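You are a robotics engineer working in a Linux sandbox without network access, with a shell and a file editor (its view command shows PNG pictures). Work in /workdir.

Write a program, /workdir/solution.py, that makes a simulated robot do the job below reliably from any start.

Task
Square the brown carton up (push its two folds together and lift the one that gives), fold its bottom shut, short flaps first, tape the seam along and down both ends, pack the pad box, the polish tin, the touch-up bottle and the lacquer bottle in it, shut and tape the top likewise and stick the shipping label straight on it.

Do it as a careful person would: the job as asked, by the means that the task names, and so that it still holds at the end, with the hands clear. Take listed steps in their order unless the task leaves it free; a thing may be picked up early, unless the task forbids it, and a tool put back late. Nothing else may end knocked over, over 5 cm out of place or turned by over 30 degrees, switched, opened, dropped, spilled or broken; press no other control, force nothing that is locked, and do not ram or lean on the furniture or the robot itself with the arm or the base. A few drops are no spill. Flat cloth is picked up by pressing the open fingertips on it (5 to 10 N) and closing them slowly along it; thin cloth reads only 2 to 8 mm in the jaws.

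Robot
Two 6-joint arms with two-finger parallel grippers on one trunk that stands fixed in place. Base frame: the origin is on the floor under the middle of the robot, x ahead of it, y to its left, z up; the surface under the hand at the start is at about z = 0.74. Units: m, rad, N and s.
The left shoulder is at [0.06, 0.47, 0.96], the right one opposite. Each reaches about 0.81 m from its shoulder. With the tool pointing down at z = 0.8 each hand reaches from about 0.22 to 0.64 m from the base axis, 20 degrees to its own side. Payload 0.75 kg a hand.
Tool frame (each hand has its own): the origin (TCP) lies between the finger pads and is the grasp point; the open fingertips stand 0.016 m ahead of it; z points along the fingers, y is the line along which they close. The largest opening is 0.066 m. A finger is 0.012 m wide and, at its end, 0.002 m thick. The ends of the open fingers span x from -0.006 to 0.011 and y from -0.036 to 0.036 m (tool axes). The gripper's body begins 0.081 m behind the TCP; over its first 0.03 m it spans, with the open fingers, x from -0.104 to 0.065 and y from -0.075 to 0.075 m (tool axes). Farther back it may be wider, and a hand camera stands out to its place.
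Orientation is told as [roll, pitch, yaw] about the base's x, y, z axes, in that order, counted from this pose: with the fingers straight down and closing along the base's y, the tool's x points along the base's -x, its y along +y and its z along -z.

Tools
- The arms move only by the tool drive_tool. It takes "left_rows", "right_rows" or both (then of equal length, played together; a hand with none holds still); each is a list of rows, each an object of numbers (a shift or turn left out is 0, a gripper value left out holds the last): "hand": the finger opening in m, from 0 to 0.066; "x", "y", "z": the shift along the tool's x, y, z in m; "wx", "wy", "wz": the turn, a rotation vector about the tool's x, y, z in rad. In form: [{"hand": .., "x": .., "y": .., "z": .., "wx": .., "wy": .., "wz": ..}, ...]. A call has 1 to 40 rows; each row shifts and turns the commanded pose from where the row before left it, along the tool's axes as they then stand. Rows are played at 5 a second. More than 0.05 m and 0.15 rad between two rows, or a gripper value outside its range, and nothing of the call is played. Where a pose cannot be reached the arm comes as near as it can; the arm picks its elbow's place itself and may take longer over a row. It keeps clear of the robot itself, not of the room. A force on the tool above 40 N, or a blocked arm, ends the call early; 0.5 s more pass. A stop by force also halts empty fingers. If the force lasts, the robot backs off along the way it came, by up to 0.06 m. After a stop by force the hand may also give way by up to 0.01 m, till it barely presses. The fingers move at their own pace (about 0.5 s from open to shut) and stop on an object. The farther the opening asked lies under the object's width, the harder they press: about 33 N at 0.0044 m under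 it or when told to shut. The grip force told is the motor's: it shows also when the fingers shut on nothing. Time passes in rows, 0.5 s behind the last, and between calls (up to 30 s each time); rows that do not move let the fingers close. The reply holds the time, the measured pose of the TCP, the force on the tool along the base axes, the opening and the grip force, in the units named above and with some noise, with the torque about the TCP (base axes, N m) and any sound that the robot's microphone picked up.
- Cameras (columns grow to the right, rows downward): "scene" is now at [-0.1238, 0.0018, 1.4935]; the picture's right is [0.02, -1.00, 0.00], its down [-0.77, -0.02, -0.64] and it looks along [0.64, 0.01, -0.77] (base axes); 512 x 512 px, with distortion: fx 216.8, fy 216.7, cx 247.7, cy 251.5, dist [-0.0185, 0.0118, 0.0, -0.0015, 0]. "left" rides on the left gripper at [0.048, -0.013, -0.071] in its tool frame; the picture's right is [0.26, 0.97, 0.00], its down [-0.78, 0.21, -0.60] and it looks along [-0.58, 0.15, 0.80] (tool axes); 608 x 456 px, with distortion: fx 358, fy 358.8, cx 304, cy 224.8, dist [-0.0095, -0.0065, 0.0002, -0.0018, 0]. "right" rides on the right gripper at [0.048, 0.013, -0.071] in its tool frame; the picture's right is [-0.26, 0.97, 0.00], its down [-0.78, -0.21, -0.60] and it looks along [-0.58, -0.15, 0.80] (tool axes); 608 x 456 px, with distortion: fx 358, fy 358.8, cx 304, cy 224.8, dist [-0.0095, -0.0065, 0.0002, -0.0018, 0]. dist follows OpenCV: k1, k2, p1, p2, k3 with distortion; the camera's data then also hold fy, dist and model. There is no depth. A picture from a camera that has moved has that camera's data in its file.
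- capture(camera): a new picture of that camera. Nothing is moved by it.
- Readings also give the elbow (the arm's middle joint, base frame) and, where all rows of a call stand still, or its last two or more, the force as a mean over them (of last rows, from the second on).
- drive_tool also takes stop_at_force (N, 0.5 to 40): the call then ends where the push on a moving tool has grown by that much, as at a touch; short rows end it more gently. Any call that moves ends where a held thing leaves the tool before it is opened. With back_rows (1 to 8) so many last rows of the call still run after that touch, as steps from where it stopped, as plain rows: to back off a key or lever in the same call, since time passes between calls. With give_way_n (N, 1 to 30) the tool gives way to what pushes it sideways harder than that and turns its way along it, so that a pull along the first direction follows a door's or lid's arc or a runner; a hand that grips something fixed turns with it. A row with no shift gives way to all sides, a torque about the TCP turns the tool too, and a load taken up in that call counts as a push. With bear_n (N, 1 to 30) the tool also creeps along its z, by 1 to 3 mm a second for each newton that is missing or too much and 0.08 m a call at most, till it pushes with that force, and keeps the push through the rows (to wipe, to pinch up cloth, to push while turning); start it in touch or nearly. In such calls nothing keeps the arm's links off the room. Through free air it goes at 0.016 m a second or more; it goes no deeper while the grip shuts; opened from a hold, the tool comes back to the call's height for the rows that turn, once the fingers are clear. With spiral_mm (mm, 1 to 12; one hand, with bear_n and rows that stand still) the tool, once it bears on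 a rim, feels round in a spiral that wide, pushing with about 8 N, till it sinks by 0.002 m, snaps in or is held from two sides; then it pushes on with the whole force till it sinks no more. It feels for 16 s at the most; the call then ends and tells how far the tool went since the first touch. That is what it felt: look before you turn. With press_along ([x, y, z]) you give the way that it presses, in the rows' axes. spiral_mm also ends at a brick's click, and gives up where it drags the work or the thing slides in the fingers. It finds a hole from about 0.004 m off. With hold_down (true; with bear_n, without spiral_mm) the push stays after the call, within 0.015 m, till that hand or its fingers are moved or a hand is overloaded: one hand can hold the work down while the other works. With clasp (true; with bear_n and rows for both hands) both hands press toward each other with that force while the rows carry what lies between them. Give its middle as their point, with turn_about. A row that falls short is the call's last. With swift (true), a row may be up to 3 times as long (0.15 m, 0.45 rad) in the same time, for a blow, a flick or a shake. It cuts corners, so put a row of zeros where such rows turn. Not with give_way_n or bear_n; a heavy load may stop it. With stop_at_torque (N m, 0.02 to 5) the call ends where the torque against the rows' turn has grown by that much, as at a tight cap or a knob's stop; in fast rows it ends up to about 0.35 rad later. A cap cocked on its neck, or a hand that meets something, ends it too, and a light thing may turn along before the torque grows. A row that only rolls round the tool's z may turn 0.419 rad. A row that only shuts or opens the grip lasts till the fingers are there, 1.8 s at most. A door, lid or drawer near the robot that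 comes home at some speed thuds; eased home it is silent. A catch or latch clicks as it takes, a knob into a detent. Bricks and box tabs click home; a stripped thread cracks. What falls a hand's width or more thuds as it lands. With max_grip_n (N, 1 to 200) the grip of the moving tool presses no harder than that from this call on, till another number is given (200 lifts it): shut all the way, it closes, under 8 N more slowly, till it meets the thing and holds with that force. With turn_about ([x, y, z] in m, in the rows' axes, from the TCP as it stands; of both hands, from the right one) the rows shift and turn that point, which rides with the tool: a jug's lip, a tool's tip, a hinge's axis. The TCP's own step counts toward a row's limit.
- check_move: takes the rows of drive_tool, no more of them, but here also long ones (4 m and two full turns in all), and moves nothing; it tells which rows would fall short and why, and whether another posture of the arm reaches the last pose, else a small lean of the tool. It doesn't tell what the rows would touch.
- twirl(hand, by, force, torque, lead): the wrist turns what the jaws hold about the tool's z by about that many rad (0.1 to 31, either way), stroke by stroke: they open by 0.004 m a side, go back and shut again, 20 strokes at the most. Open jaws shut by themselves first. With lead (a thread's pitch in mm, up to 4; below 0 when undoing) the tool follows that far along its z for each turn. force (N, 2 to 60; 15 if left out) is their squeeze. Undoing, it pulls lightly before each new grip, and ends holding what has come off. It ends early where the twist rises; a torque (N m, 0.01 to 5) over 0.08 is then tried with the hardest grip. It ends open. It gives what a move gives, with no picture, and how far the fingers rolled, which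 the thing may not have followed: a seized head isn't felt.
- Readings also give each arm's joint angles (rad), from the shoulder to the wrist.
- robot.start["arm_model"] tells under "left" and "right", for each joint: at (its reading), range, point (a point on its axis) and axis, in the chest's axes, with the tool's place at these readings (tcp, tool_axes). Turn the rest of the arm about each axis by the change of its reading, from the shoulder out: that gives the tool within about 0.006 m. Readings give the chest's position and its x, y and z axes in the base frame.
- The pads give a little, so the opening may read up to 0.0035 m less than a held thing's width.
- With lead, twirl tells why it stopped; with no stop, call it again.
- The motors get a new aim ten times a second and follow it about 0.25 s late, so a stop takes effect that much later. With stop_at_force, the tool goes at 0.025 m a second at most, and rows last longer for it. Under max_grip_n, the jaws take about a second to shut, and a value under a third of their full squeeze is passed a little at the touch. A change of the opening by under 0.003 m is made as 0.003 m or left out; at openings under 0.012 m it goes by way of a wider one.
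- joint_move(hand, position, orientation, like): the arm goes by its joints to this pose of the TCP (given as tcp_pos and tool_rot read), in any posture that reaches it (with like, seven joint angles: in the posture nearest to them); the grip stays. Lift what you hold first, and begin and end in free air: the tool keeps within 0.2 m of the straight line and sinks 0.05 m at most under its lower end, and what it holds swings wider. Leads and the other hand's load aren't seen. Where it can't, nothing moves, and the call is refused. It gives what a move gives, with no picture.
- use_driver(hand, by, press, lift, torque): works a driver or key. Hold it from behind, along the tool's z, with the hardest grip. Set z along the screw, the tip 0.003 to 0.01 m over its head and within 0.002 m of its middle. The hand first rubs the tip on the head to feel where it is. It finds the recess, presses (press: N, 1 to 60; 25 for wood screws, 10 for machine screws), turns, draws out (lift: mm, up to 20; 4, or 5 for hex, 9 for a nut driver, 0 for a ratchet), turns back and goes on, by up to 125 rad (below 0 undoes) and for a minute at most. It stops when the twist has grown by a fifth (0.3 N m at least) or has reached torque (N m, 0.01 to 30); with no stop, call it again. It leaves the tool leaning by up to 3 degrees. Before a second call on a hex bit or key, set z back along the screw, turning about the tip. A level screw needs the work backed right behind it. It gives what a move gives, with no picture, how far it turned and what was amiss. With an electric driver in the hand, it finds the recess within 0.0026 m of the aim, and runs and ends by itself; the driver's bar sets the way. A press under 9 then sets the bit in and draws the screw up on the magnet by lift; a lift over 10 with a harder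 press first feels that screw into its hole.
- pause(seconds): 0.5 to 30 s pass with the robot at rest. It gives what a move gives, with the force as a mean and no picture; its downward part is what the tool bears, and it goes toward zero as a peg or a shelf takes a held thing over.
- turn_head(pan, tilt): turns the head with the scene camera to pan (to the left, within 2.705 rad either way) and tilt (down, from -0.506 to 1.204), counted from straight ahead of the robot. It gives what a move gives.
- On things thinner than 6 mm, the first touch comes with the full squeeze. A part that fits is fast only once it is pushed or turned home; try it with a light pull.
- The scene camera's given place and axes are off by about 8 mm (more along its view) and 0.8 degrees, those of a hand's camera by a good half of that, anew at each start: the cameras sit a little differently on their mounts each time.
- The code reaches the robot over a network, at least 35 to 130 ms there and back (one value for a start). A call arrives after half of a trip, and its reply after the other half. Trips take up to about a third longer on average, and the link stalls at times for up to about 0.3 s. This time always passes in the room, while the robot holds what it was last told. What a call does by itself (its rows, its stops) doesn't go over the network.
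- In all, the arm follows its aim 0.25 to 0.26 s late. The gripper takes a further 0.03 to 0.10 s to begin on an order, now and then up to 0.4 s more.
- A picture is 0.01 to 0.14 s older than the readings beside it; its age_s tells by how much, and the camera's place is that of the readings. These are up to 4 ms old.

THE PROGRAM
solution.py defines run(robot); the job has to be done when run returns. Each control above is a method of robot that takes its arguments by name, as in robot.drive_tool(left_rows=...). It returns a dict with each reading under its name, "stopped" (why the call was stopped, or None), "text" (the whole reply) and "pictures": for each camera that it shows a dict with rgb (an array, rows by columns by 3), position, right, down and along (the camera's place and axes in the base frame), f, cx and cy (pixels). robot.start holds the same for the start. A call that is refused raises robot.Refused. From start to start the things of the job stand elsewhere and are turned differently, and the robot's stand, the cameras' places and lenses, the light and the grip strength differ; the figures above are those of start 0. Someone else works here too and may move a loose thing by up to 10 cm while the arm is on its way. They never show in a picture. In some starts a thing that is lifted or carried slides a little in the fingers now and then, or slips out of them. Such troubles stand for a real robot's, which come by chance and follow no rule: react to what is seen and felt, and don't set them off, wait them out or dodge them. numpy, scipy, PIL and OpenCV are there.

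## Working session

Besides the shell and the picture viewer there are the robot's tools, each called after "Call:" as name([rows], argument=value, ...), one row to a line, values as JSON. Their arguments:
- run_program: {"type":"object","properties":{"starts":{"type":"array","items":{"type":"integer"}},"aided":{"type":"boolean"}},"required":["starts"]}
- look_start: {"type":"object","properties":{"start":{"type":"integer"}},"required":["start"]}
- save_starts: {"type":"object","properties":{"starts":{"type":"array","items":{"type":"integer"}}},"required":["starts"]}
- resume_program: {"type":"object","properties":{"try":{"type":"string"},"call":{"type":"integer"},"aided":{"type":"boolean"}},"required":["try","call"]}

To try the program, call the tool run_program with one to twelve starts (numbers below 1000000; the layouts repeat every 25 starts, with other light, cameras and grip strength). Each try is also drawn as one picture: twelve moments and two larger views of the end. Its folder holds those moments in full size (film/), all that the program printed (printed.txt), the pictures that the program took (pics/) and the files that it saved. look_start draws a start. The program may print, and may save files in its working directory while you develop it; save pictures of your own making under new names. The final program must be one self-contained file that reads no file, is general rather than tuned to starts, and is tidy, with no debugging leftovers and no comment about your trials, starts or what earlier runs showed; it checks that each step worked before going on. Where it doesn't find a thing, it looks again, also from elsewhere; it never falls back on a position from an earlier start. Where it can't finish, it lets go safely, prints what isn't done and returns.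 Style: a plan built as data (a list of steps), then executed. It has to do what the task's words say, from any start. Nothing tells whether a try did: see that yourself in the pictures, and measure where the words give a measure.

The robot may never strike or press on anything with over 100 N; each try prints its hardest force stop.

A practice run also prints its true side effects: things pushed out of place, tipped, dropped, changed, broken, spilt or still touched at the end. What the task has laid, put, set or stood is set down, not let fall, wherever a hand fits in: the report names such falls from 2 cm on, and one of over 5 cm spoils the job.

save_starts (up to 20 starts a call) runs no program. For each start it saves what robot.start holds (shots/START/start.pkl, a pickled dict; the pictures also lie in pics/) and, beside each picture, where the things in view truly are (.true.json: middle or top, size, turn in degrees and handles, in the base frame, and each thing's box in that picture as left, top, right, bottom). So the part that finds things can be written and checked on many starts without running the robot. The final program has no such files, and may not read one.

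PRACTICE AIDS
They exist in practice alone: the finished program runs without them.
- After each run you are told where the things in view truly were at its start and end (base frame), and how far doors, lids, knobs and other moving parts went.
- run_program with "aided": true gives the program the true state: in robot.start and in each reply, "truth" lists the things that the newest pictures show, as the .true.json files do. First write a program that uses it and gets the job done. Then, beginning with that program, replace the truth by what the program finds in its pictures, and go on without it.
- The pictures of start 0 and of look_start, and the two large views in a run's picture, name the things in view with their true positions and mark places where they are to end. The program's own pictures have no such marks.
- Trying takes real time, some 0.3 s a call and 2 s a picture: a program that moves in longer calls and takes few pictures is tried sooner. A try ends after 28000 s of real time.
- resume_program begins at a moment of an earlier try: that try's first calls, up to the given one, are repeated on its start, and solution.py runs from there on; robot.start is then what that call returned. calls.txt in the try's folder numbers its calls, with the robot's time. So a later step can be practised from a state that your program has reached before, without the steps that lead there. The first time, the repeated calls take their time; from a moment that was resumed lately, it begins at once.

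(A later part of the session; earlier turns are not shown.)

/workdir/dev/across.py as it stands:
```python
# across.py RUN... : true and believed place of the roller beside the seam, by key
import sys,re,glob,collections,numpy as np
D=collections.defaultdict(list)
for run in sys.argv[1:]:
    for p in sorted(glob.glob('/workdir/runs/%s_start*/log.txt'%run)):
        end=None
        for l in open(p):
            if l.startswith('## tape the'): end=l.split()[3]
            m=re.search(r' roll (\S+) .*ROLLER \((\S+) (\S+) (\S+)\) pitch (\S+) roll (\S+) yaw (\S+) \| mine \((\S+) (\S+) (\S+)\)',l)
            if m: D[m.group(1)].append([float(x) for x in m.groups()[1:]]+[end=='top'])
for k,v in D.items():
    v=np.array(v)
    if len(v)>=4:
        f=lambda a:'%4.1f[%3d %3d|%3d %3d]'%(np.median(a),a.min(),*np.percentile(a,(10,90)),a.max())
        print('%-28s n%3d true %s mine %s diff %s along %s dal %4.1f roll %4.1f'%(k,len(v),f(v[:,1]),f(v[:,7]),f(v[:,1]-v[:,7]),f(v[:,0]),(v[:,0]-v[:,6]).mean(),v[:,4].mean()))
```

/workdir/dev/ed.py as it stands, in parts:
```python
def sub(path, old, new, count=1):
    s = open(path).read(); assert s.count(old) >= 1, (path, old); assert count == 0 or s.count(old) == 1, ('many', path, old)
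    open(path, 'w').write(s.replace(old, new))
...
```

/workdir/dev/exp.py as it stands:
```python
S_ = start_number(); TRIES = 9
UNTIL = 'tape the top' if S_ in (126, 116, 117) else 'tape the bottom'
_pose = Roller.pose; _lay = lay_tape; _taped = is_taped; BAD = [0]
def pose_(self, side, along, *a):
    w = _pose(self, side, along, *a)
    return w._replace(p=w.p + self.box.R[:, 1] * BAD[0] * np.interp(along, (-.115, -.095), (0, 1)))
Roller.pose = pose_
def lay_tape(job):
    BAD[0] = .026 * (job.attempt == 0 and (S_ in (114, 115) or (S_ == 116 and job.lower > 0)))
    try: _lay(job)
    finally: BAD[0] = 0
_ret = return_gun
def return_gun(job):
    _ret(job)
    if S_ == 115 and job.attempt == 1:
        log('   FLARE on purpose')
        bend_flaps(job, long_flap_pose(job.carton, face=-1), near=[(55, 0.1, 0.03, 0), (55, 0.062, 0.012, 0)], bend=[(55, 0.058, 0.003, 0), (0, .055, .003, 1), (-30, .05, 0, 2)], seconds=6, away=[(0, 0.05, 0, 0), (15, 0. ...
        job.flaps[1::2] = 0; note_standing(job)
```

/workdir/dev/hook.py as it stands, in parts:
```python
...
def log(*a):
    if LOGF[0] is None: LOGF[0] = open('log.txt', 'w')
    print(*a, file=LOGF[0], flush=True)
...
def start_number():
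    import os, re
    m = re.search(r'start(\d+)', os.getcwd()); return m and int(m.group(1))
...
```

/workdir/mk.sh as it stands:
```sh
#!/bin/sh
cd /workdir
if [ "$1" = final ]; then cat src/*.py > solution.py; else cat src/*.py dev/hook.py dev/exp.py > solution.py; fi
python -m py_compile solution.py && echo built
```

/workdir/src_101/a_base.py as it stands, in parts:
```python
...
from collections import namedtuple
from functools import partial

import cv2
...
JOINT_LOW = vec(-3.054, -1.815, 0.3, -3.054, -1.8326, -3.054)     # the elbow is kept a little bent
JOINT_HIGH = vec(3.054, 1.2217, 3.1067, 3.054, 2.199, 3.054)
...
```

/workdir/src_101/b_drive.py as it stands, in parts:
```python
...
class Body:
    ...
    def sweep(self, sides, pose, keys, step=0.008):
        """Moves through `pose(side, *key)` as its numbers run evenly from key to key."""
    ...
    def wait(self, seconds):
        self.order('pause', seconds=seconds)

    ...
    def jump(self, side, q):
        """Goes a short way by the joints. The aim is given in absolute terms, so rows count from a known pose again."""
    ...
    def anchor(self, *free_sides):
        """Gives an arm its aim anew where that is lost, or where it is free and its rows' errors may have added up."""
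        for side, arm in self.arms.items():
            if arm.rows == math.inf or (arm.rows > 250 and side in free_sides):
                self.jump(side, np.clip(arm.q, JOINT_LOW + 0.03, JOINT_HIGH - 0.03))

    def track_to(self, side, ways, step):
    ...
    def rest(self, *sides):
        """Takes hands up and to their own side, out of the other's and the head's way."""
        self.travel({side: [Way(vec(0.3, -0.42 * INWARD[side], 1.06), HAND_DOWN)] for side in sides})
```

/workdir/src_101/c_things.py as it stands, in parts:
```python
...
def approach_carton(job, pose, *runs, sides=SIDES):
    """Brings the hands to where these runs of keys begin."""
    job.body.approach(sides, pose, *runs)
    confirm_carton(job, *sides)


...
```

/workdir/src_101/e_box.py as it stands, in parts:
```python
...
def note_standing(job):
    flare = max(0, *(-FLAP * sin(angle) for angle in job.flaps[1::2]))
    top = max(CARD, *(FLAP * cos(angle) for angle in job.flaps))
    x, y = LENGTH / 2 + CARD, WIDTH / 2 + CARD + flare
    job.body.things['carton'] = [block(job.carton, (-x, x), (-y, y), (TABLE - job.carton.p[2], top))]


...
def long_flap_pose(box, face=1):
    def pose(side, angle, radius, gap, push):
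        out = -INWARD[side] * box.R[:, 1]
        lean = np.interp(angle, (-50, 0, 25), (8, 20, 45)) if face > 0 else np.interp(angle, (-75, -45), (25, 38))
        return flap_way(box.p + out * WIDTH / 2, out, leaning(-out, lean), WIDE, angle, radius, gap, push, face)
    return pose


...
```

Call:
run_program(starts=[126,114,115,116,117], aided=true)

```text
start 126: the program ran to its end; ended at 1750 s after 884 calls; force stops 0; side effects: none; picture: runs/106_start126/film.png
truly, at the start (base frame, m): pad box middle [0.604, 0.056, 0.754], turned 46.0 degrees; brown carton inside top [0.318, 0.145, 0.813], turned -90.0 degrees; polish tin middle [0.437, -0.235, 0.753], turned 12.0 degrees; touch-up bottle middle [0.598, -0.302, 0.777], turned -30.0 degrees; lacquer bottle middle [0.612, -0.198, 0.777], turned -174.0 degrees; shipping label middle [0.576, 0.24, 0.815], turned -90.0 degrees; brown carton left wall middle [0.363, 0.175, 0.748], turned to 2.0 degrees (shut 90.0, open 0.0); brown carton left bottom flap middle [0.281, 0.175, 0.748], turned to 0.0 degrees (shut 90.0, open 0.0); brown carton left top flap middle [0.445, 0.175, 0.748], turned to 0.0 degrees (shut 90.0, open 0.0); brown carton front bottom flap middle [0.277, 0.145, 0.742], turned to 0.0 degrees (shut 90.0, open 0.0); brown carton front top flap middle [0.449, 0.145, 0.742], turned to 0.0 degrees (shut 90.0, open 0.0); red tape gun middle [0.407, 0.384, 0.769], turned 2.0 degrees; brown carton back wall middle [0.363, 0.005, 0.751], turned to 178.0 degrees (shut 90.0, open 0.0); brown carton back bottom flap middle [0.277, 0.005, 0.751], turned to 0.0 degrees (shut 90.0, open 0.0); brown carton back top flap middle [0.449, 0.005, 0.751], turned to 0.0 degrees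 (shut 90.0, open 0.0); label feeder middle [0.614, 0.24, 0.777], turned -90.0 degrees
truly, at the end (base frame, m): brown carton middle [0.402, -0.053, 0.792], turned -137.0 degrees; shipping label middle [0.576, 0.24, 0.815], turned -90.0 degrees; brown carton left top flap middle [0.401, 0.042, 0.839], turned to 90.0 degrees (shut 90.0, open 0.0); brown carton right top flap middle [0.302, -0.046, 0.839], turned to 90.1 degrees (shut 90.0, open 0.0); brown carton left wall middle [0.426, 0.067, 0.792], turned to 87.6 degrees (shut 90.0, open 0.0); brown carton right wall middle [0.276, -0.071, 0.792], turned to 87.6 degrees (shut 90.0, open 0.0); brown carton front top flap middle [0.378, -0.027, 0.843], turned to 90.3 degrees (shut 90.0, open 0.0); brown carton back top flap middle [0.325, 0.023, 0.843], turned to 90.3 degrees (shut 90.0, open 0.0); label feeder middle [0.614, 0.24, 0.777], turned -90.0 degrees; brown carton back wall middle [0.301, 0.049, 0.792], turned to 92.4 degrees (shut 90.0, open 0.0); red tape gun middle [0.405, 0.383, 0.769], turned 2.0 degrees; brown carton front bottom flap middle [0.378, -0.027, 0.742], turned to 90.0 degrees (shut 90.0, open 0.0); carton leaflet middle [0.817, 0.06, 0.873], turned -90.0 degrees
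truly, parts that move: brown carton left wall turns from 90 (shut) to 0 (open) degrees: 2 at the start, 2 to 134.8 on the way, 87.6 at the end; brown carton left bottom flap turns from 90 (shut) to 0 (open) degrees: 0 at the start, 0 to 148.6 on the way, 89.7 at the end; brown carton left top flap turns from 90 (shut) to 0 (open) degrees: 0 at the start, 0 to 148.2 on the way, 90 at the end; brown carton front bottom flap turns from 90 (shut) to 0 (open) degrees: 0 at the start, -51.1 to 90.3 on the way, 90 at the end; brown carton front top flap turns from 90 (shut) to 0 (open) degrees: 0 at the start, -78.5 to 90.4 on the way, 90.3 at the end; brown carton back wall turns from 90 (shut) to 0 (open) degrees: 178 at the start, 45.2 to 178 on the way, 92.4 at the end; brown carton back bottom flap turns from 90 (shut) to 0 (open) degrees: 0 at the start, -47.6 to 90.4 on the way, 90 at the end; brown carton back top flap turns from 90 (shut) to 0 (open) degrees: 0 at the start, -87.3 to 90.3 on the way, 90.3 at the end
Trying to pack the pad box: the pad box is not where it was.
Trying to pack the pad box: stopped in row 6 (right hand): the held thing left the tool; the commanded pose is now the measured one.
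done

start 114: the program ran to its end; ended at 1056 s after 542 calls; force stops 0; side effects: none; picture: runs/106_start114/film.png
truly, at the start (base frame, m): brown carton middle [0.363, 0.095, 0.742], turned -90.0 degrees; pad box middle [0.493, -0.342, 0.754], turned 94.0 degrees; brown carton inside top [0.318, 0.095, 0.813], turned -90.0 degrees; polish tin middle [0.573, -0.108, 0.753], turned 43.0 degrees; touch-up bottle middle [0.609, -0.276, 0.777], turned -2.0 degrees; lacquer bottle middle [0.422, -0.246, 0.777], turned 0.0 degrees; shipping label middle [0.576, 0.19, 0.815], turned -90.0 degrees; brown carton left wall middle [0.363, 0.125, 0.748], turned to 2.0 degrees (shut 90.0, open 0.0); brown carton left bottom flap middle [0.281, 0.125, 0.748], turned to 0.0 degrees (shut 90.0, open 0.0); brown carton front bottom flap middle [0.277, 0.095, 0.742], turned to 0.0 degrees (shut 90.0, open 0.0); brown carton left top flap middle [0.445, 0.125, 0.748], turned to 0.0 degrees (shut 90.0, open 0.0); brown carton front top flap middle [0.449, 0.095, 0.742], turned to 0.0 degrees (shut 90.0, open 0.0); brown carton back wall middle [0.363, -0.045, 0.751], turned to 178.0 degrees (shut 90.0, open 0.0); brown carton back bottom flap middle [0.277, -0.045, 0.751], turned to 0.0 degrees (shut 90.0, open 0.0); brown carton back top flap middle [0.449, -0.045, 0.751], turned to 0.0 degrees (shut 90.0, open 0.0); red tape gun middle [0.407, 0.334, 0.769], turned 2.0 degrees
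truly, at the end (base frame, m): brown carton middle [0.303, 0.071, 0.861], turned -138.0 degrees; pad box middle [0.541, -0.607, 0.754], turned -37.0 degrees; brown carton inside top [0.352, 0.018, 0.906], turned -138.0 degrees; polish tin middle [0.427, -0.803, 0.753], turned -28.0 degrees; touch-up bottle middle [0.498, -0.711, 0.777], turned -46.0 degrees; lacquer bottle middle [0.561, -0.496, 0.777], turned -33.0 degrees; shipping label middle [0.576, 0.19, 0.815], turned -90.0 degrees; brown carton right bottom flap middle [0.302, -0.028, 0.908], turned to 90.1 degrees (shut 90.0, open 0.0); brown carton left bottom flap middle [0.398, 0.062, 0.908], turned to 90.3 degrees (shut 90.0, open 0.0); brown carton left wall middle [0.425, 0.085, 0.861], turned to 88.2 degrees (shut 90.0, open 0.0); brown carton right wall middle [0.275, -0.052, 0.861], turned to 88.2 degrees (shut 90.0, open 0.0); brown carton back bottom flap middle [0.373, -0.011, 0.912], turned to 90.3 degrees (shut 90.0, open 0.0); brown carton front bottom flap middle [0.327, 0.045, 0.912], turned to 90.3 degrees (shut 90.0, open 0.0); brown carton back wall middle [0.397, -0.038, 0.861], turned to 91.8 degrees (shut 90.0, open 0.0); brown carton left top flap middle [0.425, 0.085, 0.779], turned to 0.3 degrees (shut 90.0, open 0.0); brown carton right top flap middle [0.275, -0.052, 0.779], turned to 0.0 degrees (shut 90.0, open 0.0)
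truly, parts that move: brown carton left wall turns from 90 (shut) to 0 (open) degrees: 2 at the start, 2 to 135 on the way, 88.2 at the end; brown carton left bottom flap turns from 90 (shut) to 0 (open) degrees: 0 at the start, 0 to 148.9 on the way, 90.3 at the end; brown carton front bottom flap turns from 90 (shut) to 0 (open) degrees: 0 at the start, -47.9 to 90.4 on the way, 90.3 at the end; brown carton left top flap turns from 90 (shut) to 0 (open) degrees: 0 at the start, 0 to 0.4 on the way, 0.3 at the end; brown carton front top flap turns from 90 (shut) to 0 (open) degrees: 0 at the start, -1 to 1.8 on the way, 1.4 at the end; brown carton back wall turns from 90 (shut) to 0 (open) degrees: 178 at the start, 45 to 178 on the way, 91.8 at the end; brown carton back bottom flap turns from 90 (shut) to 0 (open) degrees: 0 at the start, -51 to 90.4 on the way, 90.3 at the end; brown carton back top flap turns from 90 (shut) to 0 (open) degrees: 0 at the start, -0.1 to 3.3 on the way, 0.7 at the end
Trying to tape the bottom: no tape comes off on the lid.
done

start 115: the program ran to its end; ended at 939 s after 521 calls; force stops 0; side effects: parcel back bottom is still touched; picture: runs/106_start115/film.png
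truly, at the start (base frame, m): brown carton middle [0.413, 0.122, 0.742], turned -91.0 degrees; pad box middle [0.618, -0.121, 0.754], turned -173.0 degrees; brown carton inside top [0.368, 0.123, 0.813], turned -91.0 degrees; polish tin middle [0.655, -0.19, 0.753], turned 7.0 degrees; touch-up bottle middle [0.573, 0.024, 0.777], turned -15.0 degrees; lacquer bottle middle [0.484, -0.183, 0.777], turned 155.0 degrees; shipping label middle [0.626, 0.24, 0.815], turned -90.0 degrees; brown carton left bottom flap middle [0.331, 0.154, 0.748], turned to 0.0 degrees (shut 90.0, open 0.0); brown carton front bottom flap middle [0.326, 0.124, 0.742], turned to 0.0 degrees (shut 90.0, open 0.0); brown carton left wall middle [0.413, 0.153, 0.748], turned to 2.0 degrees (shut 90.0, open 0.0); brown carton back bottom flap middle [0.325, -0.016, 0.751], turned to 0.0 degrees (shut 90.0, open 0.0); brown carton left top flap middle [0.496, 0.152, 0.748], turned to 0.0 degrees (shut 90.0, open 0.0); brown carton front top flap middle [0.499, 0.121, 0.742], turned to 0.0 degrees (shut 90.0, open 0.0); brown carton back wall middle [0.411, -0.017, 0.751], turned to 178.0 degrees (shut 90.0, open 0.0); red tape gun middle [0.457, 0.384, 0.769], turned 2.0 degrees; brown carton back top flap middle [0.497, -0.018, 0.751], turned to 0.0 degrees (shut 90.0, open 0.0)
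truly, at the end (base frame, m): brown carton middle [0.309, 0.06, 0.862], turned -138.0 degrees; brown carton inside top [0.358, 0.007, 0.906], turned -138.0 degrees; touch-up bottle middle [0.431, -0.803, 0.777], turned -27.0 degrees; shipping label middle [0.626, 0.24, 0.815], turned -90.0 degrees; brown carton front bottom flap middle [0.329, 0.039, 0.933], turned to 53.5 degrees (shut 90.0, open 0.0); brown carton back bottom flap middle [0.383, -0.022, 0.925], turned to 68.8 degrees (shut 90.0, open 0.0); brown carton left bottom flap middle [0.406, 0.051, 0.908], turned to 90.4 degrees (shut 90.0, open 0.0); brown carton right bottom flap middle [0.309, -0.038, 0.909], turned to 88.4 degrees (shut 90.0, open 0.0); brown carton back wall middle [0.405, -0.047, 0.861], turned to 90.7 degrees (shut 90.0, open 0.0); brown carton right wall middle [0.282, -0.062, 0.862], turned to 89.3 degrees (shut 90.0, open 0.0); brown carton front top flap middle [0.31, 0.06, 0.775], turned to 0.9 degrees (shut 90.0, open 0.0); brown carton right top flap middle [0.282, -0.062, 0.779], turned to 0.3 degrees (shut 90.0, open 0.0); label feeder middle [0.664, 0.24, 0.777], turned -90.0 degrees; red tape gun middle [0.457, 0.383, 0.769], turned 2.0 degrees
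truly, parts that move: brown carton left bottom flap turns from 90 (shut) to 0 (open) degrees: 0 at the start, 0 to 149.3 on the way, 90.4 at the end; brown carton front bottom flap turns from 90 (shut) to 0 (open) degrees: 0 at the start, -48.4 to 90.9 on the way, 53.5 at the end; brown carton left wall turns from 90 (shut) to 0 (open) degrees: 2 at the start, 2 to 135 on the way, 89.3 at the end; brown carton back bottom flap turns from 90 (shut) to 0 (open) degrees: 0 at the start, -53.5 to 90.9 on the way, 68.8 at the end; brown carton left top flap turns from 90 (shut) to 0 (open) degrees: 0 at the start, 0 to 0.3 on the way, 0.3 at the end; brown carton front top flap turns from 90 (shut) to 0 (open) degrees: 0 at the start, -0.5 to 1.8 on the way, 0.9 at the end; brown carton back wall turns from 90 (shut) to 0 (open) degrees: 178 at the start, 45 to 178 on the way, 90.7 at the end; brown carton back top flap turns from 90 (shut) to 0 (open) degrees: 0 at the start, 0 to 2.8 on the way, 2 at the end
Trying to square the carton up: the fold does not give.
Trying to tape the bottom: no tape comes off on the lid.
Trying to tape the bottom: a hand fell short.
Letting go: it found no way there; nothing moved.
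Letting go: it found no way there; nothing moved.
Letting go: it found no way there; nothing moved.
Trying to tape the bottom: it found no way there; nothing moved.
Letting go: it found no way there; nothing moved.
Letting go: it found no way there; nothing moved.
Letting go: it found no way there; nothing moved.
Trying to tape the bottom: it found no way there; nothing moved.
Letting go: it found no way there; nothing moved.
Letting go: it found no way there; nothing moved.
Letting go: it found no way there; nothing moved.
Trying to tape the bottom: it found no way there; nothing moved.
Letting go: it found no way there; nothing moved.
Letting go: it found no way there; nothing moved.
Letting go: it found no way there; nothing moved.
Not done: tape the bottom

start 116: the program ran to its end; ended at 1814 s after 905 calls; force stops 0; side effects: none; picture: runs/106_start116/film.png
truly, at the start (base frame, m): brown carton middle [0.363, 0.195, 0.742], turned -90.0 degrees; pad box middle [0.533, -0.127, 0.754], turned -103.0 degrees; brown carton inside top [0.318, 0.195, 0.813], turned -90.0 degrees; polish tin middle [0.664, 0.154, 0.753], turned 105.0 degrees; touch-up bottle middle [0.617, -0.08, 0.777], turned 116.0 degrees; lacquer bottle middle [0.557, 0.029, 0.777], turned 126.0 degrees; shipping label middle [0.576, 0.29, 0.815], turned -90.0 degrees; brown carton left wall middle [0.363, 0.225, 0.748], turned to 2.0 degrees (shut 90.0, open 0.0); brown carton left bottom flap middle [0.28, 0.225, 0.748], turned to 0.0 degrees (shut 90.0, open 0.0); brown carton front bottom flap middle [0.277, 0.195, 0.742], turned to 0.0 degrees (shut 90.0, open 0.0); brown carton left top flap middle [0.445, 0.225, 0.748], turned to 0.0 degrees (shut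 90.0, open 0.0); brown carton front top flap middle [0.449, 0.195, 0.742], turned to 0.0 degrees (shut 90.0, open 0.0); red tape gun middle [0.406, 0.434, 0.769], turned 2.0 degrees; brown carton back wall middle [0.363, 0.055, 0.751], turned to 178.0 degrees (shut 90.0, open 0.0); brown carton back bottom flap middle [0.277, 0.055, 0.751], turned to 0.0 degrees (shut 90.0, open 0.0); brown carton back top flap middle [0.449, 0.055, 0.751], turned to 0.0 degrees (shut 90.0, open 0.0)
truly, at the end (base frame, m): brown carton middle [0.406, -0.049, 0.792], turned -135.0 degrees; shipping label middle [0.576, 0.29, 0.815], turned -90.0 degrees; brown carton left top flap middle [0.401, 0.047, 0.839], turned to 90.3 degrees (shut 90.0, open 0.0); brown carton right top flap middle [0.307, -0.047, 0.839], turned to 90.2 degrees (shut 90.0, open 0.0); brown carton left wall middle [0.425, 0.073, 0.792], turned to 88.6 degrees (shut 90.0, open 0.0); brown carton right wall middle [0.282, -0.072, 0.792], turned to 88.6 degrees (shut 90.0, open 0.0); brown carton front top flap middle [0.38, -0.024, 0.843], turned to 90.3 degrees (shut 90.0, open 0.0); brown carton back top flap middle [0.327, 0.024, 0.843], turned to 90.3 degrees (shut 90.0, open 0.0); label feeder middle [0.614, 0.29, 0.777], turned -90.0 degrees; brown carton back wall middle [0.301, 0.049, 0.792], turned to 91.4 degrees (shut 90.0, open 0.0); red tape gun middle [0.407, 0.434, 0.769], turned 2.0 degrees; carton leaflet middle [0.817, 0.11, 0.873], turned -90.0 degrees
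truly, parts that move: brown carton left wall turns from 90 (shut) to 0 (open) degrees: 2 at the start, 2 to 134.8 on the way, 88.6 at the end; brown carton left bottom flap turns from 90 (shut) to 0 (open) degrees: 0 at the start, 0 to 148.6 on the way, 89.7 at the end; brown carton front bottom flap turns from 90 (shut) to 0 (open) degrees: 0 at the start, -46.2 to 90.3 on the way, 90 at the end; brown carton left top flap turns from 90 (shut) to 0 (open) degrees: 0 at the start, 0 to 149 on the way, 90.3 at the end; brown carton front top flap turns from 90 (shut) to 0 (open) degrees: 0 at the start, -69 to 90.5 on the way, 90.3 at the end; brown carton back wall turns from 90 (shut) to 0 (open) degrees: 178 at the start, 45.2 to 178 on the way, 91.4 at the end; brown carton back bottom flap turns from 90 (shut) to 0 (open) degrees: 0 at the start, -46.6 to 90.4 on the way, 90 at the end; brown carton back top flap turns from 90 (shut) to 0 (open) degrees: 0 at the start, -82.8 to 90.5 on the way, 90.3 at the end
Trying to tape the top: no tape comes off on the lid.
done

start 117: the program ran to its end; ended at 1653 s after 847 calls; force stops 0; side effects: none; picture: runs/106_start117/film.png
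truly, at the start (base frame, m): brown carton middle [0.363, 0.145, 0.742], turned -90.0 degrees; pad box middle [0.615, 0.037, 0.754], turned -83.0 degrees; brown carton inside top [0.318, 0.145, 0.813], turned -90.0 degrees; polish tin middle [0.463, -0.139, 0.753], turned 115.0 degrees; touch-up bottle middle [0.607, -0.197, 0.777], turned 51.0 degrees; lacquer bottle middle [0.525, 0.122, 0.777], turned -103.0 degrees; shipping label middle [0.576, 0.24, 0.815], turned -90.0 degrees; red tape gun middle [0.407, 0.384, 0.769], turned 2.0 degrees; brown carton left top flap middle [0.445, 0.175, 0.748], turned to 0.0 degrees (shut 90.0, open 0.0); brown carton left wall middle [0.363, 0.175, 0.748], turned to 2.0 degrees (shut 90.0, open 0.0); brown carton back wall middle [0.363, 0.005, 0.751], turned to 178.0 degrees (shut 90.0, open 0.0); label feeder middle [0.614, 0.24, 0.777], turned -90.0 degrees; brown carton back bottom flap middle [0.277, 0.005, 0.751], turned to 0.0 degrees (shut 90.0, open 0.0); brown carton front top flap middle [0.449, 0.145, 0.742], turned to 0.0 degrees (shut 90.0, open 0.0); brown carton left bottom flap middle [0.281, 0.175, 0.748], turned to 0.0 degrees (shut 90.0, open 0.0); brown carton back top flap middle [0.449, 0.005, 0.751], turned to 0.0 degrees (shut 90.0, open 0.0)
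truly, at the end (base frame, m): brown carton middle [0.409, -0.052, 0.792], turned -135.0 degrees; shipping label middle [0.576, 0.24, 0.815], turned -90.0 degrees; brown carton right top flap middle [0.309, -0.049, 0.839], turned to 90.3 degrees (shut 90.0, open 0.0); brown carton left top flap middle [0.403, 0.043, 0.839], turned to 90.1 degrees (shut 90.0, open 0.0); brown carton left wall middle [0.428, 0.069, 0.792], turned to 88.1 degrees (shut 90.0, open 0.0); brown carton right wall middle [0.285, -0.075, 0.792], turned to 88.1 degrees (shut 90.0, open 0.0); brown carton front top flap middle [0.383, -0.027, 0.843], turned to 90.3 degrees (shut 90.0, open 0.0); brown carton back top flap middle [0.329, 0.021, 0.843], turned to 90.3 degrees (shut 90.0, open 0.0); label feeder middle [0.614, 0.24, 0.777], turned -90.0 degrees; brown carton back wall middle [0.304, 0.046, 0.792], turned to 91.9 degrees (shut 90.0, open 0.0); red tape gun middle [0.409, 0.384, 0.769], turned 2.0 degrees; carton leaflet middle [0.817, 0.06, 0.873], turned -90.0 degrees
truly, parts that move: brown carton left top flap turns from 90 (shut) to 0 (open) degrees: 0 at the start, 0 to 148.8 on the way, 90.1 at the end; brown carton left wall turns from 90 (shut) to 0 (open) degrees: 2 at the start, 2 to 135 on the way, 88.1 at the end; brown carton back wall turns from 90 (shut) to 0 (open) degrees: 178 at the start, 45 to 178 on the way, 91.9 at the end; brown carton back bottom flap turns from 90 (shut) to 0 (open) degrees: 0 at the start, -51.2 to 90.4 on the way, 90 at the end; brown carton front top flap turns from 90 (shut) to 0 (open) degrees: 0 at the start, -85.5 to 90.4 on the way, 90.3 at the end; brown carton left bottom flap turns from 90 (shut) to 0 (open) degrees: 0 at the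 start, 0 to 148.5 on the way, 89.7 at the end; brown carton back top flap turns from 90 (shut) to 0 (open) degrees: 0 at the start, -86.5 to 90.3 on the way, 90.3 at the end; brown carton front bottom flap turns from 90 (shut) to 0 (open) degrees: 0 at the start, -48.5 to 90.3 on the way, 90 at the end
done
```

```bash
cd /workdir && export OMP_NUM_THREADS=1 OPENBLAS_NUM_THREADS=1 && grep -n -A14 "FLARE on" runs/106_start115/log.txt | cut -c1-330; python dev/across.py 106 | cut -c1-64 | sed -n '3,20p' ; grep -B8 -A3 "fold does not give" runs/106_start115/log.txt | cut -c1-200 | head -20; sed -n '/^class Linkage/,$p' src/a_base.py | head -120
```

```text
169:   FLARE on purpose
170-   MOVED #505-506 c [0.297, 0.071, 0.861] -137.0 -> [0.309, 0.06, 0.862] -138.0 tilt 90 travel<approach<approach_carton
171-   > #506 left hand out of reach, approached as far as the arm can: row 15 (row 15: the arm would meet the other arm; short by 0.011 m and 0.0 rad) | travel<approach
172-   FAIL #506 c129 a hand fell short @ tape_seam>return_gun>bend_flaps>approach_carton>approach>travel
173-   LET GO #506 c129 t=938
174-   LET GO #506 c129 t=938
175-   LET GO #506 c129 t=938
176-   LOOK #506 c129 (346 15 912) y42.7 None | true fb=53 kb=68 kt=2 lb=90 lw=89 rb=88 mid(357 7 862) c(309 60 862) y-138 t90
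177-   FAIL #506 c129 it found no way there; nothing moved @ is_taped>look>look_at_standing>look_at_carton>look_at_carton>watch>go>travel>anchor>jump
178-   LET GO #506 c129 t=938
179-   LET GO #506 c129 t=938
180-   LET GO #506 c129 t=938
181-   LOOK #506 c129 (346 15 912) y42.7 None | true fb=53 kb=68 kt=2 lb=90 lw=89 rb=88 mid(357 7 862) c(309 60 862) y-138 t90
182-   FAIL #506 c129 it found no way there; nothing moved @ is_taped>look>look_at_standing>look_at_carton>look_at_carton>watch>go>travel>anchor>jump
183-   LET GO #506 c129 t=938
-0.118,-0.043,92,0,0         n 10 true -1.5[ -4  -3|  6   8] min
-0.115,-0.043,92,6.1,0       n 10 true -0.5[ -3  -2|  5   6] min
-0.115,-0.012,92,6.1,1       n 10 true -1.0[ -5  -5|  1   6] min
-0.115,-0.004,92,0,1         n 10 true  0.0[ -5  -3|  4   8] min
-0.117,0.018,92,0,1          n 10 true -1.5[ -5  -4|  4   9] min
-0.076,0.012,92,0,-14        n 10 true  2.5[ -5  -3| 24  25] min
-0.081,0.012,92,0,-14        n 10 true  2.5[ -4  -3| 25  26] min
-0.088,0.012,92,0,-14        n 10 true  1.0[ -5  -5| 24  26] min
-0.089,0.012,92,0,-14        n  7 true -2.0[ -4  -4| 26  26] min
-0.066,0.012,87,0,-14        n 10 true  3.0[ -2  -2| 27  29] min
-0.066,0.012,87,0,-16.1      n 12 true 24.5[ 18  20| 27  28] min
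-0.066,0.016,87,0,0          n 18 true 21.0[ 11  13| 27  29] min
-0.066,0.012,87,0,-16.8      n  6 true 16.0[ 15  15| 18  20] min
-0.066,0.012,87,0,-17.5      n  6 true 32.0[ 28  29| 35  37] min
-0.0408,0.012,78.2,0,-14     n  7 true -2.0[ -3  -3|  7   9] min
-0.0157,0.012,69.4,0,-13     n  7 true  0.0[ -5  -5|  6   7] min
0.0095,0.012,61.2,0,-12      n  7 true -2.0[ -3  -3|  7  11] min
0.0347,0.012,53.8,0,-11      n  7 true -3.0[ -4  -4|  7  10] min
   #231 c57 come_to_folds 2,0.015,0.012,0 lw=2 c(372 -28 742) y-90 t0 | miss (2 1 2) (-2 0 1) op (66 50) 
   #240 c57 push_folds 2,0,0,1 lw=2 c(370 -28 742) y-89 t0 | miss (2 -5 1) (-2 5 -1) op (66 53) 
   #241 c57 crack_carton 10,0,0,1 lw=2 c(368 -28 747) y-90 t3 | miss (2 -5 1) (-4 3 -2) op (66 52) 
   #242 c57 crack_carton 32,0,0,1 lw=2 c(370 -26 762) y-89 t12 | miss (2 -5 1) (3 -9 -2) op (66 52) 
   #243 c57 crack_carton wait lw=2 c(371 -26 762) y-88 t12 | miss (2 -4 1) (4 -8 0) op (66 52) 
   #244 c57 crack_carton 9,0.02,0.06,0 lw=2 c(370 -31 742) y-89 t0 | miss (1 0 1) (0 -1 0) op (66 50) 
   fit #249 c60 attempt sup 0.85 seen 541 [0.011 0.002 4.56  2.155]
   LOOK #249 c60 (370 -34 740) y0.9 [2] | true lw=2
   FAIL #249 c60 the fold does not give @ square_carton
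   LET GO #249 c60 t=431
   fit #256 c63 attempt sup 0.86 seen 583 [-0.     0.     0.031  2.205]
   LOOK #256 c63 (369 -34 740) y0.9 [2] | true lw=2 c(370 -31 742) y-89 t0
class Linkage:
    """An arm's links. Joint angles are those that the motors read.

    Six of its nine errors are what the true angles exceed them by; the other three shift the whole arm.
    """

    def __init__(self, side, errors=np.zeros(9)):
        self.side, self.errors = side, errors

    @property
    def shoulder(self):
        return SHOULDER[self.side] + self.errors[6:]

    def posture(self, q):
        sign, shoulder, q = INWARD[self.side], self.shoulder, q + self.errors[:6]
        base = rot_z(sign * q[0])
        elbow = shoulder + base @ rot_y(q[1] + ELBOW_OFFSET)[:, 2] * UPPER_ARM
        forearm = base @ rot_y(q[1] + q[2]) @ rot_z(sign * q[3])
        wrist = elbow + forearm[:, 2] * FOREARM
        R = forearm @ rot_y(q[4]) @ rot_z(sign * q[5])
        axes = np.array([sign * UP, base[:, 1], base[:, 1], sign * forearm[:, 2], forearm[:, 1], sign * R[:, 2]])
        pivots = np.array([shoulder, shoulder, elbow, wrist, wrist, wrist])
        return Posture(Frame(wrist + R[:, 2] * HAND, R), elbow, wrist, pivots, axes)

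    def choices(self, tool):
        """The joint angles that put the tool there: with the wrist bent either way, or none if it is too far."""
        sign, reach = INWARD[self.side], tool.p - tool.R[:, 2] * HAND - self.shoulder
        bend = (reach @ reach - UPPER_ARM ** 2 - FOREARM ** 2) / (2 * UPPER_ARM * FOREARM)
        if abs(bend) > 1:
            return []
        bend = math.acos(bend)
        swing = math.atan2(reach[1], reach[0])
        slope = math.atan2(math.hypot(*reach[:2]), reach[2])
        slope -= math.atan2(FOREARM * math.sin(bend), UPPER_ARM + FOREARM * math.cos(bend))
        M = (rot_z(swing) @ rot_y(slope + bend)).T @ tool.R
        arm = sign * swing, slope - ELBOW_OFFSET, bend + ELBOW_OFFSET
        return [vec(*arm, sign * math.atan2(way * M[1, 2], way * M[0, 2]), way * math.acos(np.clip(M[2, 2], -1, 1)),
                    sign * math.atan2(way * M[2, 1], -way * M[2, 0])) - self.errors[:6] for way in (1, -1)]

    def most_leeway(self, tool):
        return max(map(leeway, self.choices(tool)), default=-1)

    def joints_near(self, tool, q):
        return min(self.choices(tool), key=lambda choice: np.abs(choice - q).max(), default=None)

    def trace(self, tools, q):
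        """The joint angles for a run of tool poses, going on from q; None where the arm cannot follow."""
        track = []
        for tool in tools:
            before, q = q, self.joints_near(tool, q)
            if leeway(q) <= 0 or np.abs(q - before).max() > 1.2:
                return None
            track.append(q)
        return track

    def best_track(self, tools):
        """The joint angles that suit a run of tool poses best, and their least leeway."""
        def merit(option):
            track, least = option
            return min(least, 0.25) - 0.02 * abs(track[0][3])

        tracks = filter(None, (self.trace(tools, q) for q in self.choices(tools[0])))
        return max(((track, min(map(leeway, track))) for track in tracks), key=merit, default=(None, -1.0))


AS_DRAWN = {side: Linkage(side) for side in SIDES}      # what the robot's own readings and aims go by


def joint_torques(arm_posture, point, force):
    return (np.cross(point - arm_posture.pivots, force) * arm_posture.axes).sum(1)


def weight_torques(arm_posture):
    tool, elbow, wrist, pivots, _ = arm_posture
    links = ((0.8, pivots[0] + (elbow - pivots[0]) * 0.68), (0.32, elbow + (wrist - elbow) * 0.35),
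             (0.41, elbow + (wrist - elbow) * 0.8), (0.12, tool.at(0, 0, -0.155)), (0.6, tool.at(-0.015, 0, -0.095)))
    return sum(joint_torques(arm_posture, middle, -9.81 * mass * UP) * (np.arange(6) <= last)
               for last, (mass, middle) in enumerate(links, 1))


def hand_balls(opening):
    """Balls (x, y, z, radius, in tool axes) that fill out the fingers, the gripper and its cameras."""
    finger = ((0.001, 0.002, 0.008, 0.008), (0.003, 0.005, -0.01, 0.012),
              (0.003, 0.01, -0.035, 0.018), (-0.002, 0.014, -0.065, 0.026))
    balls = [(x, way * (opening / 2 + y), z, radius) for way in (-1, 1) for x, y, z, radius in finger]
    balls += [(0, y, -0.099, 0.026) for y in (-0.056, -0.019, 0.019, 0.056)]
    balls += [(0.046, 0, -0.08, 0.026), (-0.08, 0, -0.106, 0.033), (-0.045, 0, -0.135, 0.03),
              (0, 0, -0.135, 0.04), (0, 0, -0.17, 0.038), (0, 0, -0.2, 0.042)]
    return np.array(balls)


def arm_balls(arm_posture, on_hand):
    """The balls of a whole arm in the base frame; `on_hand` are those that ride with the tool."""
    tool, elbow, wrist, pivots, _ = arm_posture
    shares = np.linspace(0.16, 1, 6)[:, None]
    links = np.r_[wrist + (elbow - wrist) * shares, elbow + (pivots[0] - elbow) * shares[:3]]
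    return np.r_[np.c_[tool.place(on_hand[:, :3]), on_hand[:, 3]], np.c_[links, np.full(len(links), 0.045)]]


def gaps_to_blocks(balls, blocks):
    """For each block, how far the nearest ball is from it."""
    middles, axes, halves = (np.array(part) for part in zip(*((b.frame.p, b.frame.R, b.half) for b in blocks)))
    over = np.abs((balls[None, :, :3] - middles[:, None]) @ axes) - halves[:, None]
    return (np.linalg.norm(np.maximum(over, 0), axis=2) + np.minimum(over.max(2), 0) - balls[:, 3]).min(1)


def gap_between(first, second):
    apart = np.linalg.norm(first[:, None, :3] - second[None, :, :3], axis=2)
    return (apart - first[:, None, 3] - second[None, :, 3]).min()
```

```bash
cd /workdir && export OMP_NUM_THREADS=1 OPENBLAS_NUM_THREADS=1 && sed -n 1,22p src/a_base.py && python - <<'EOF'
exec(open('/workdir/dev/ed.py').read())
sub('src/b_drive.py', '''                self.jump(side, np.clip(arm.q, JOINT_LOW + 0.03, JOINT_HIGH - 0.03))
''', '''                with suppress(Failure):     # close to the other arm it has to wait till rows have parted them
                    self.jump(side, np.clip(arm.q, JOINT_LOW + 0.03, JOINT_HIGH - 0.03))
''')
sub('src/a_base.py', '''from functools import partial
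''', '''from contextlib import suppress
from functools import partial
''')
sub('dev/exp.py', '''def return_gun(job):
    _ret(job)
''', '''RESUME = (106, 115, CALL)
def return_gun(job):
    _ret(job)
    if S_ == 115 and job.attempt == 2:
        log('   FLARE one on purpose'); job.body.rest('left')
        pose = long_flap_pose(job.carton, face=-1); a = job.flaps[3]
        keys = [(a, 0.1, 0.03, 0), (a, 0.062, 0.012, 0), (a, 0.058, 0.003, 0), (0, .055, .003, 1), (-25, .05, 0, 1.5)]; away = [keys[-1], (0, 0.05, 0, 0), (15, 0.055, 0.015, 0), (15, 0.09, 0.025, 0)]
        approach_carton(job, pose, keys, away, sides=['right']); job.body.sweep(['right'], pose, keys, step=.005); job.body.wait(4); job.body.sweep(['right'], pose, away)
        job.flaps[3] = 0; note_standing(job)
''')
sub('dev/exp.py', 'S_ = start_number();', 'S_ = 115;')
EOF
C=$(grep "## tape the bottom" runs/106_start115/log.txt | sed 's/.*#\([0-9]*\) c.*/\1/'); echo $C; sed -i "s/CALL/$C/" dev/exp.py; ./mk.sh
```

```text
"""Makes up a flat carton, tapes it, packs it and labels it, with two arms and three cameras.

Lengths are in metres and forces in newtons. Joint angles are in radians, all other angles in degrees.
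"""
import itertools
import math
from collections import namedtuple
from functools import partial

import cv2
import numpy as np
from scipy.optimize import least_squares
from scipy.spatial.transform import Rotation

SIDES = ('left', 'right')
OTHER = {'left': 'right', 'right': 'left'}
INWARD = {'left': -1.0, 'right': 1.0}       # the way along y from each arm to the robot's middle
TABLE, DECK = 0.74, 0.83                    # the heights of the table and of the robot's deck
WIDE = 0.066                                # the fingers' largest opening
ZERO = np.zeros(3)
UP = np.array([0.0, 0.0, 1.0])

419
built
```

Call:
resume_program(try="106_start115", call=419, aided=true)

```text
start 115: the program ran to its end; ended at 1157 s after 205 calls; force stops 0; side effects: none; picture: runs/107_start115/film.png
truly, at the start (base frame, m): brown carton middle [0.413, 0.122, 0.742], turned -91.0 degrees; pad box middle [0.618, -0.121, 0.754], turned -173.0 degrees; brown carton inside top [0.368, 0.123, 0.813], turned -91.0 degrees; polish tin middle [0.655, -0.19, 0.753], turned 7.0 degrees; touch-up bottle middle [0.573, 0.024, 0.777], turned -15.0 degrees; lacquer bottle middle [0.484, -0.183, 0.777], turned 155.0 degrees; shipping label middle [0.626, 0.24, 0.815], turned -90.0 degrees; brown carton left bottom flap middle [0.331, 0.154, 0.748], turned to 0.0 degrees (shut 90.0, open 0.0); brown carton front bottom flap middle [0.326, 0.124, 0.742], turned to 0.0 degrees (shut 90.0, open 0.0); brown carton left wall middle [0.413, 0.153, 0.748], turned to 2.0 degrees (shut 90.0, open 0.0); brown carton back bottom flap middle [0.325, -0.016, 0.751], turned to 0.0 degrees (shut 90.0, open 0.0); brown carton left top flap middle [0.496, 0.152, 0.748],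 turned to 0.0 degrees (shut 90.0, open 0.0); brown carton front top flap middle [0.499, 0.121, 0.742], turned to 0.0 degrees (shut 90.0, open 0.0); brown carton back wall middle [0.411, -0.017, 0.751], turned to 178.0 degrees (shut 90.0, open 0.0); red tape gun middle [0.457, 0.384, 0.769], turned 2.0 degrees; brown carton back top flap middle [0.497, -0.018, 0.751], turned to 0.0 degrees (shut 90.0, open 0.0)
truly, at the end (base frame, m): brown carton middle [0.302, 0.069, 0.861], turned -141.0 degrees; pad box middle [0.498, -0.71, 0.754], turned 152.0 degrees; brown carton inside top [0.347, 0.013, 0.906], turned -141.0 degrees; polish tin middle [0.543, -0.606, 0.753], turned -25.0 degrees; touch-up bottle middle [0.431, -0.803, 0.777], turned -27.0 degrees; lacquer bottle middle [0.559, -0.493, 0.777], turned 122.0 degrees; shipping label middle [0.626, 0.24, 0.815], turned -90.0 degrees; brown carton right bottom flap middle [0.296, -0.028, 0.908], turned to 90.7 degrees (shut 90.0, open 0.0); brown carton left bottom flap middle [0.399, 0.055, 0.908], turned to 90.8 degrees (shut 90.0, open 0.0); brown carton right wall middle [0.268, -0.05, 0.861], turned to 90.0 degrees (shut 90.0, open 0.0); brown carton left wall middle [0.427, 0.077, 0.861], turned to 90.0 degrees (shut 90.0, open 0.0); brown carton back bottom flap middle [0.37, -0.015, 0.912], turned to 90.4 degrees (shut 90.0, open 0.0); brown carton front bottom flap middle [0.325, 0.041, 0.912], turned to 90.3 degrees (shut 90.0, open 0.0); brown carton back wall middle [0.392, -0.043, 0.861], turned to 90.0 degrees (shut 90.0, open 0.0); brown carton right top flap middle [0.268, -0.05, 0.779], turned to 0.3 degrees (shut 90.0, open 0.0); brown carton left top flap middle [0.427, 0.077, 0.779], turned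 to 0.3 degrees (shut 90.0, open 0.0)
truly, parts that move: brown carton left bottom flap turns from 90 (shut) to 0 (open) degrees: 0 at the start, 0 to 149.3 on the way, 90.8 at the end; brown carton front bottom flap turns from 90 (shut) to 0 (open) degrees: 0 at the start, -48.4 to 90.8 on the way, 90.3 at the end; brown carton left wall turns from 90 (shut) to 0 (open) degrees: 2 at the start, 2 to 135 on the way, 90 at the end; brown carton back bottom flap turns from 90 (shut) to 0 (open) degrees: 0 at the start, -53.5 to 90.8 on the way, 90.4 at the end; brown carton left top flap turns from 90 (shut) to 0 (open) degrees: 0 at the start, 0 to 0.3 on the way, 0.3 at the end; brown carton front top flap turns from 90 (shut) to 0 (open) degrees: 0 at the start, -0.5 to 1.1 on the way, 0.8 at the end; brown carton back wall turns from 90 (shut) to 0 (open) degrees: 178 at the start, 45 to 178 on the way, 90 at the end; brown carton back top flap turns from 90 (shut) to 0 (open) degrees: 0 at the start, 0 to 2.8 on the way, 0.8 at the end
Trying to tape the bottom: no tape comes off on the lid.
Trying to tape the bottom: a hand fell short.
done
```

```bash
cd /workdir && export OMP_NUM_THREADS=1 OPENBLAS_NUM_THREADS=1 && grep -E "FLARE|FAIL|LOOK|LET GO|bend_flaps wait|##" runs/107_start115/log.txt | cut -c1-150; ./mk.sh final && python dev/lint.py && python dev/sim.py 3 9 21 2>&1 | cut -c1-90; rm -rf src_107; cp -r src src_107
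```

```text
## tape the bottom #419 c0 t=774
   FAIL #484 c10 no tape comes off on the lid @ tape_seam>lay_tape>lay_tape
   LET GO #484 c10 t=888
   LOOK #501 c13 (349 15 912) y43.3 [90 97 55 90 54] | true fb=53 kb=53 lb=90 lw=89 rb=88 mid(349 18 861) c(299 71 861) y-137 t90
   FAIL check #501 c13
   FLARE on purpose
   FAIL #508 c15 a hand fell short @ tape_seam>return_gun>bend_flaps>approach_carton>approach>travel
   LET GO #508 c15 t=940
   LOOK #519 c18 (364 -4 912) y43.5 [ 90 101  53  90  55] | true fb=53 kb=53 lb=90 lw=89 rb=88 mid(363 0 861) c(314 52 861) y-136 t90
   FAIL check #519 c18
   FLARE one on purpose
   LOOK #538 c25 (360 -1 912) y44.0 [90 86 93 86 89] | true fb=53 kb=51 lb=90 lw=89 rb=87 mid(360 2 861) c(310 55 861) y-136 t90
   LOOK #549 c31 (347 9 912) y38.6 [90 83 62 83 89] | true fb=53 kb=51 lb=90 lw=89 rb=87 mid(347 13 861) c(302 70 861) y-141 t90
   LOOK #619 c41 (348 10 912) y38.8 [91 86 81 84 87] | true fb=90 kb=90 lb=90 lw=90 rb=90 mid(348 13 861) c(302 69 861) y-141 t90
## end #623 c43 t=1157
built
unused [] [] set()
twice set()
long [] trailing [] lines 2737
 3 t=1545 cpu=29 pol:r29 tou:l29 tou:r29 pad:l12 pad:r29 lac:l39 lac:r29 pinch25/0  | 2set
 9 t=1437 cpu=27 pad:r0 lac:r9 pol:r9 tou:r19 pinch25/0  | 8tape_seam/l/tape g=-18 8tape_s
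21 t=1445 cpu=26 pad:r0 pol:r9 tou:r9 lac:r54 pinch25/0  | 8tape_seam/l/tape g=-18 8tape_s
```

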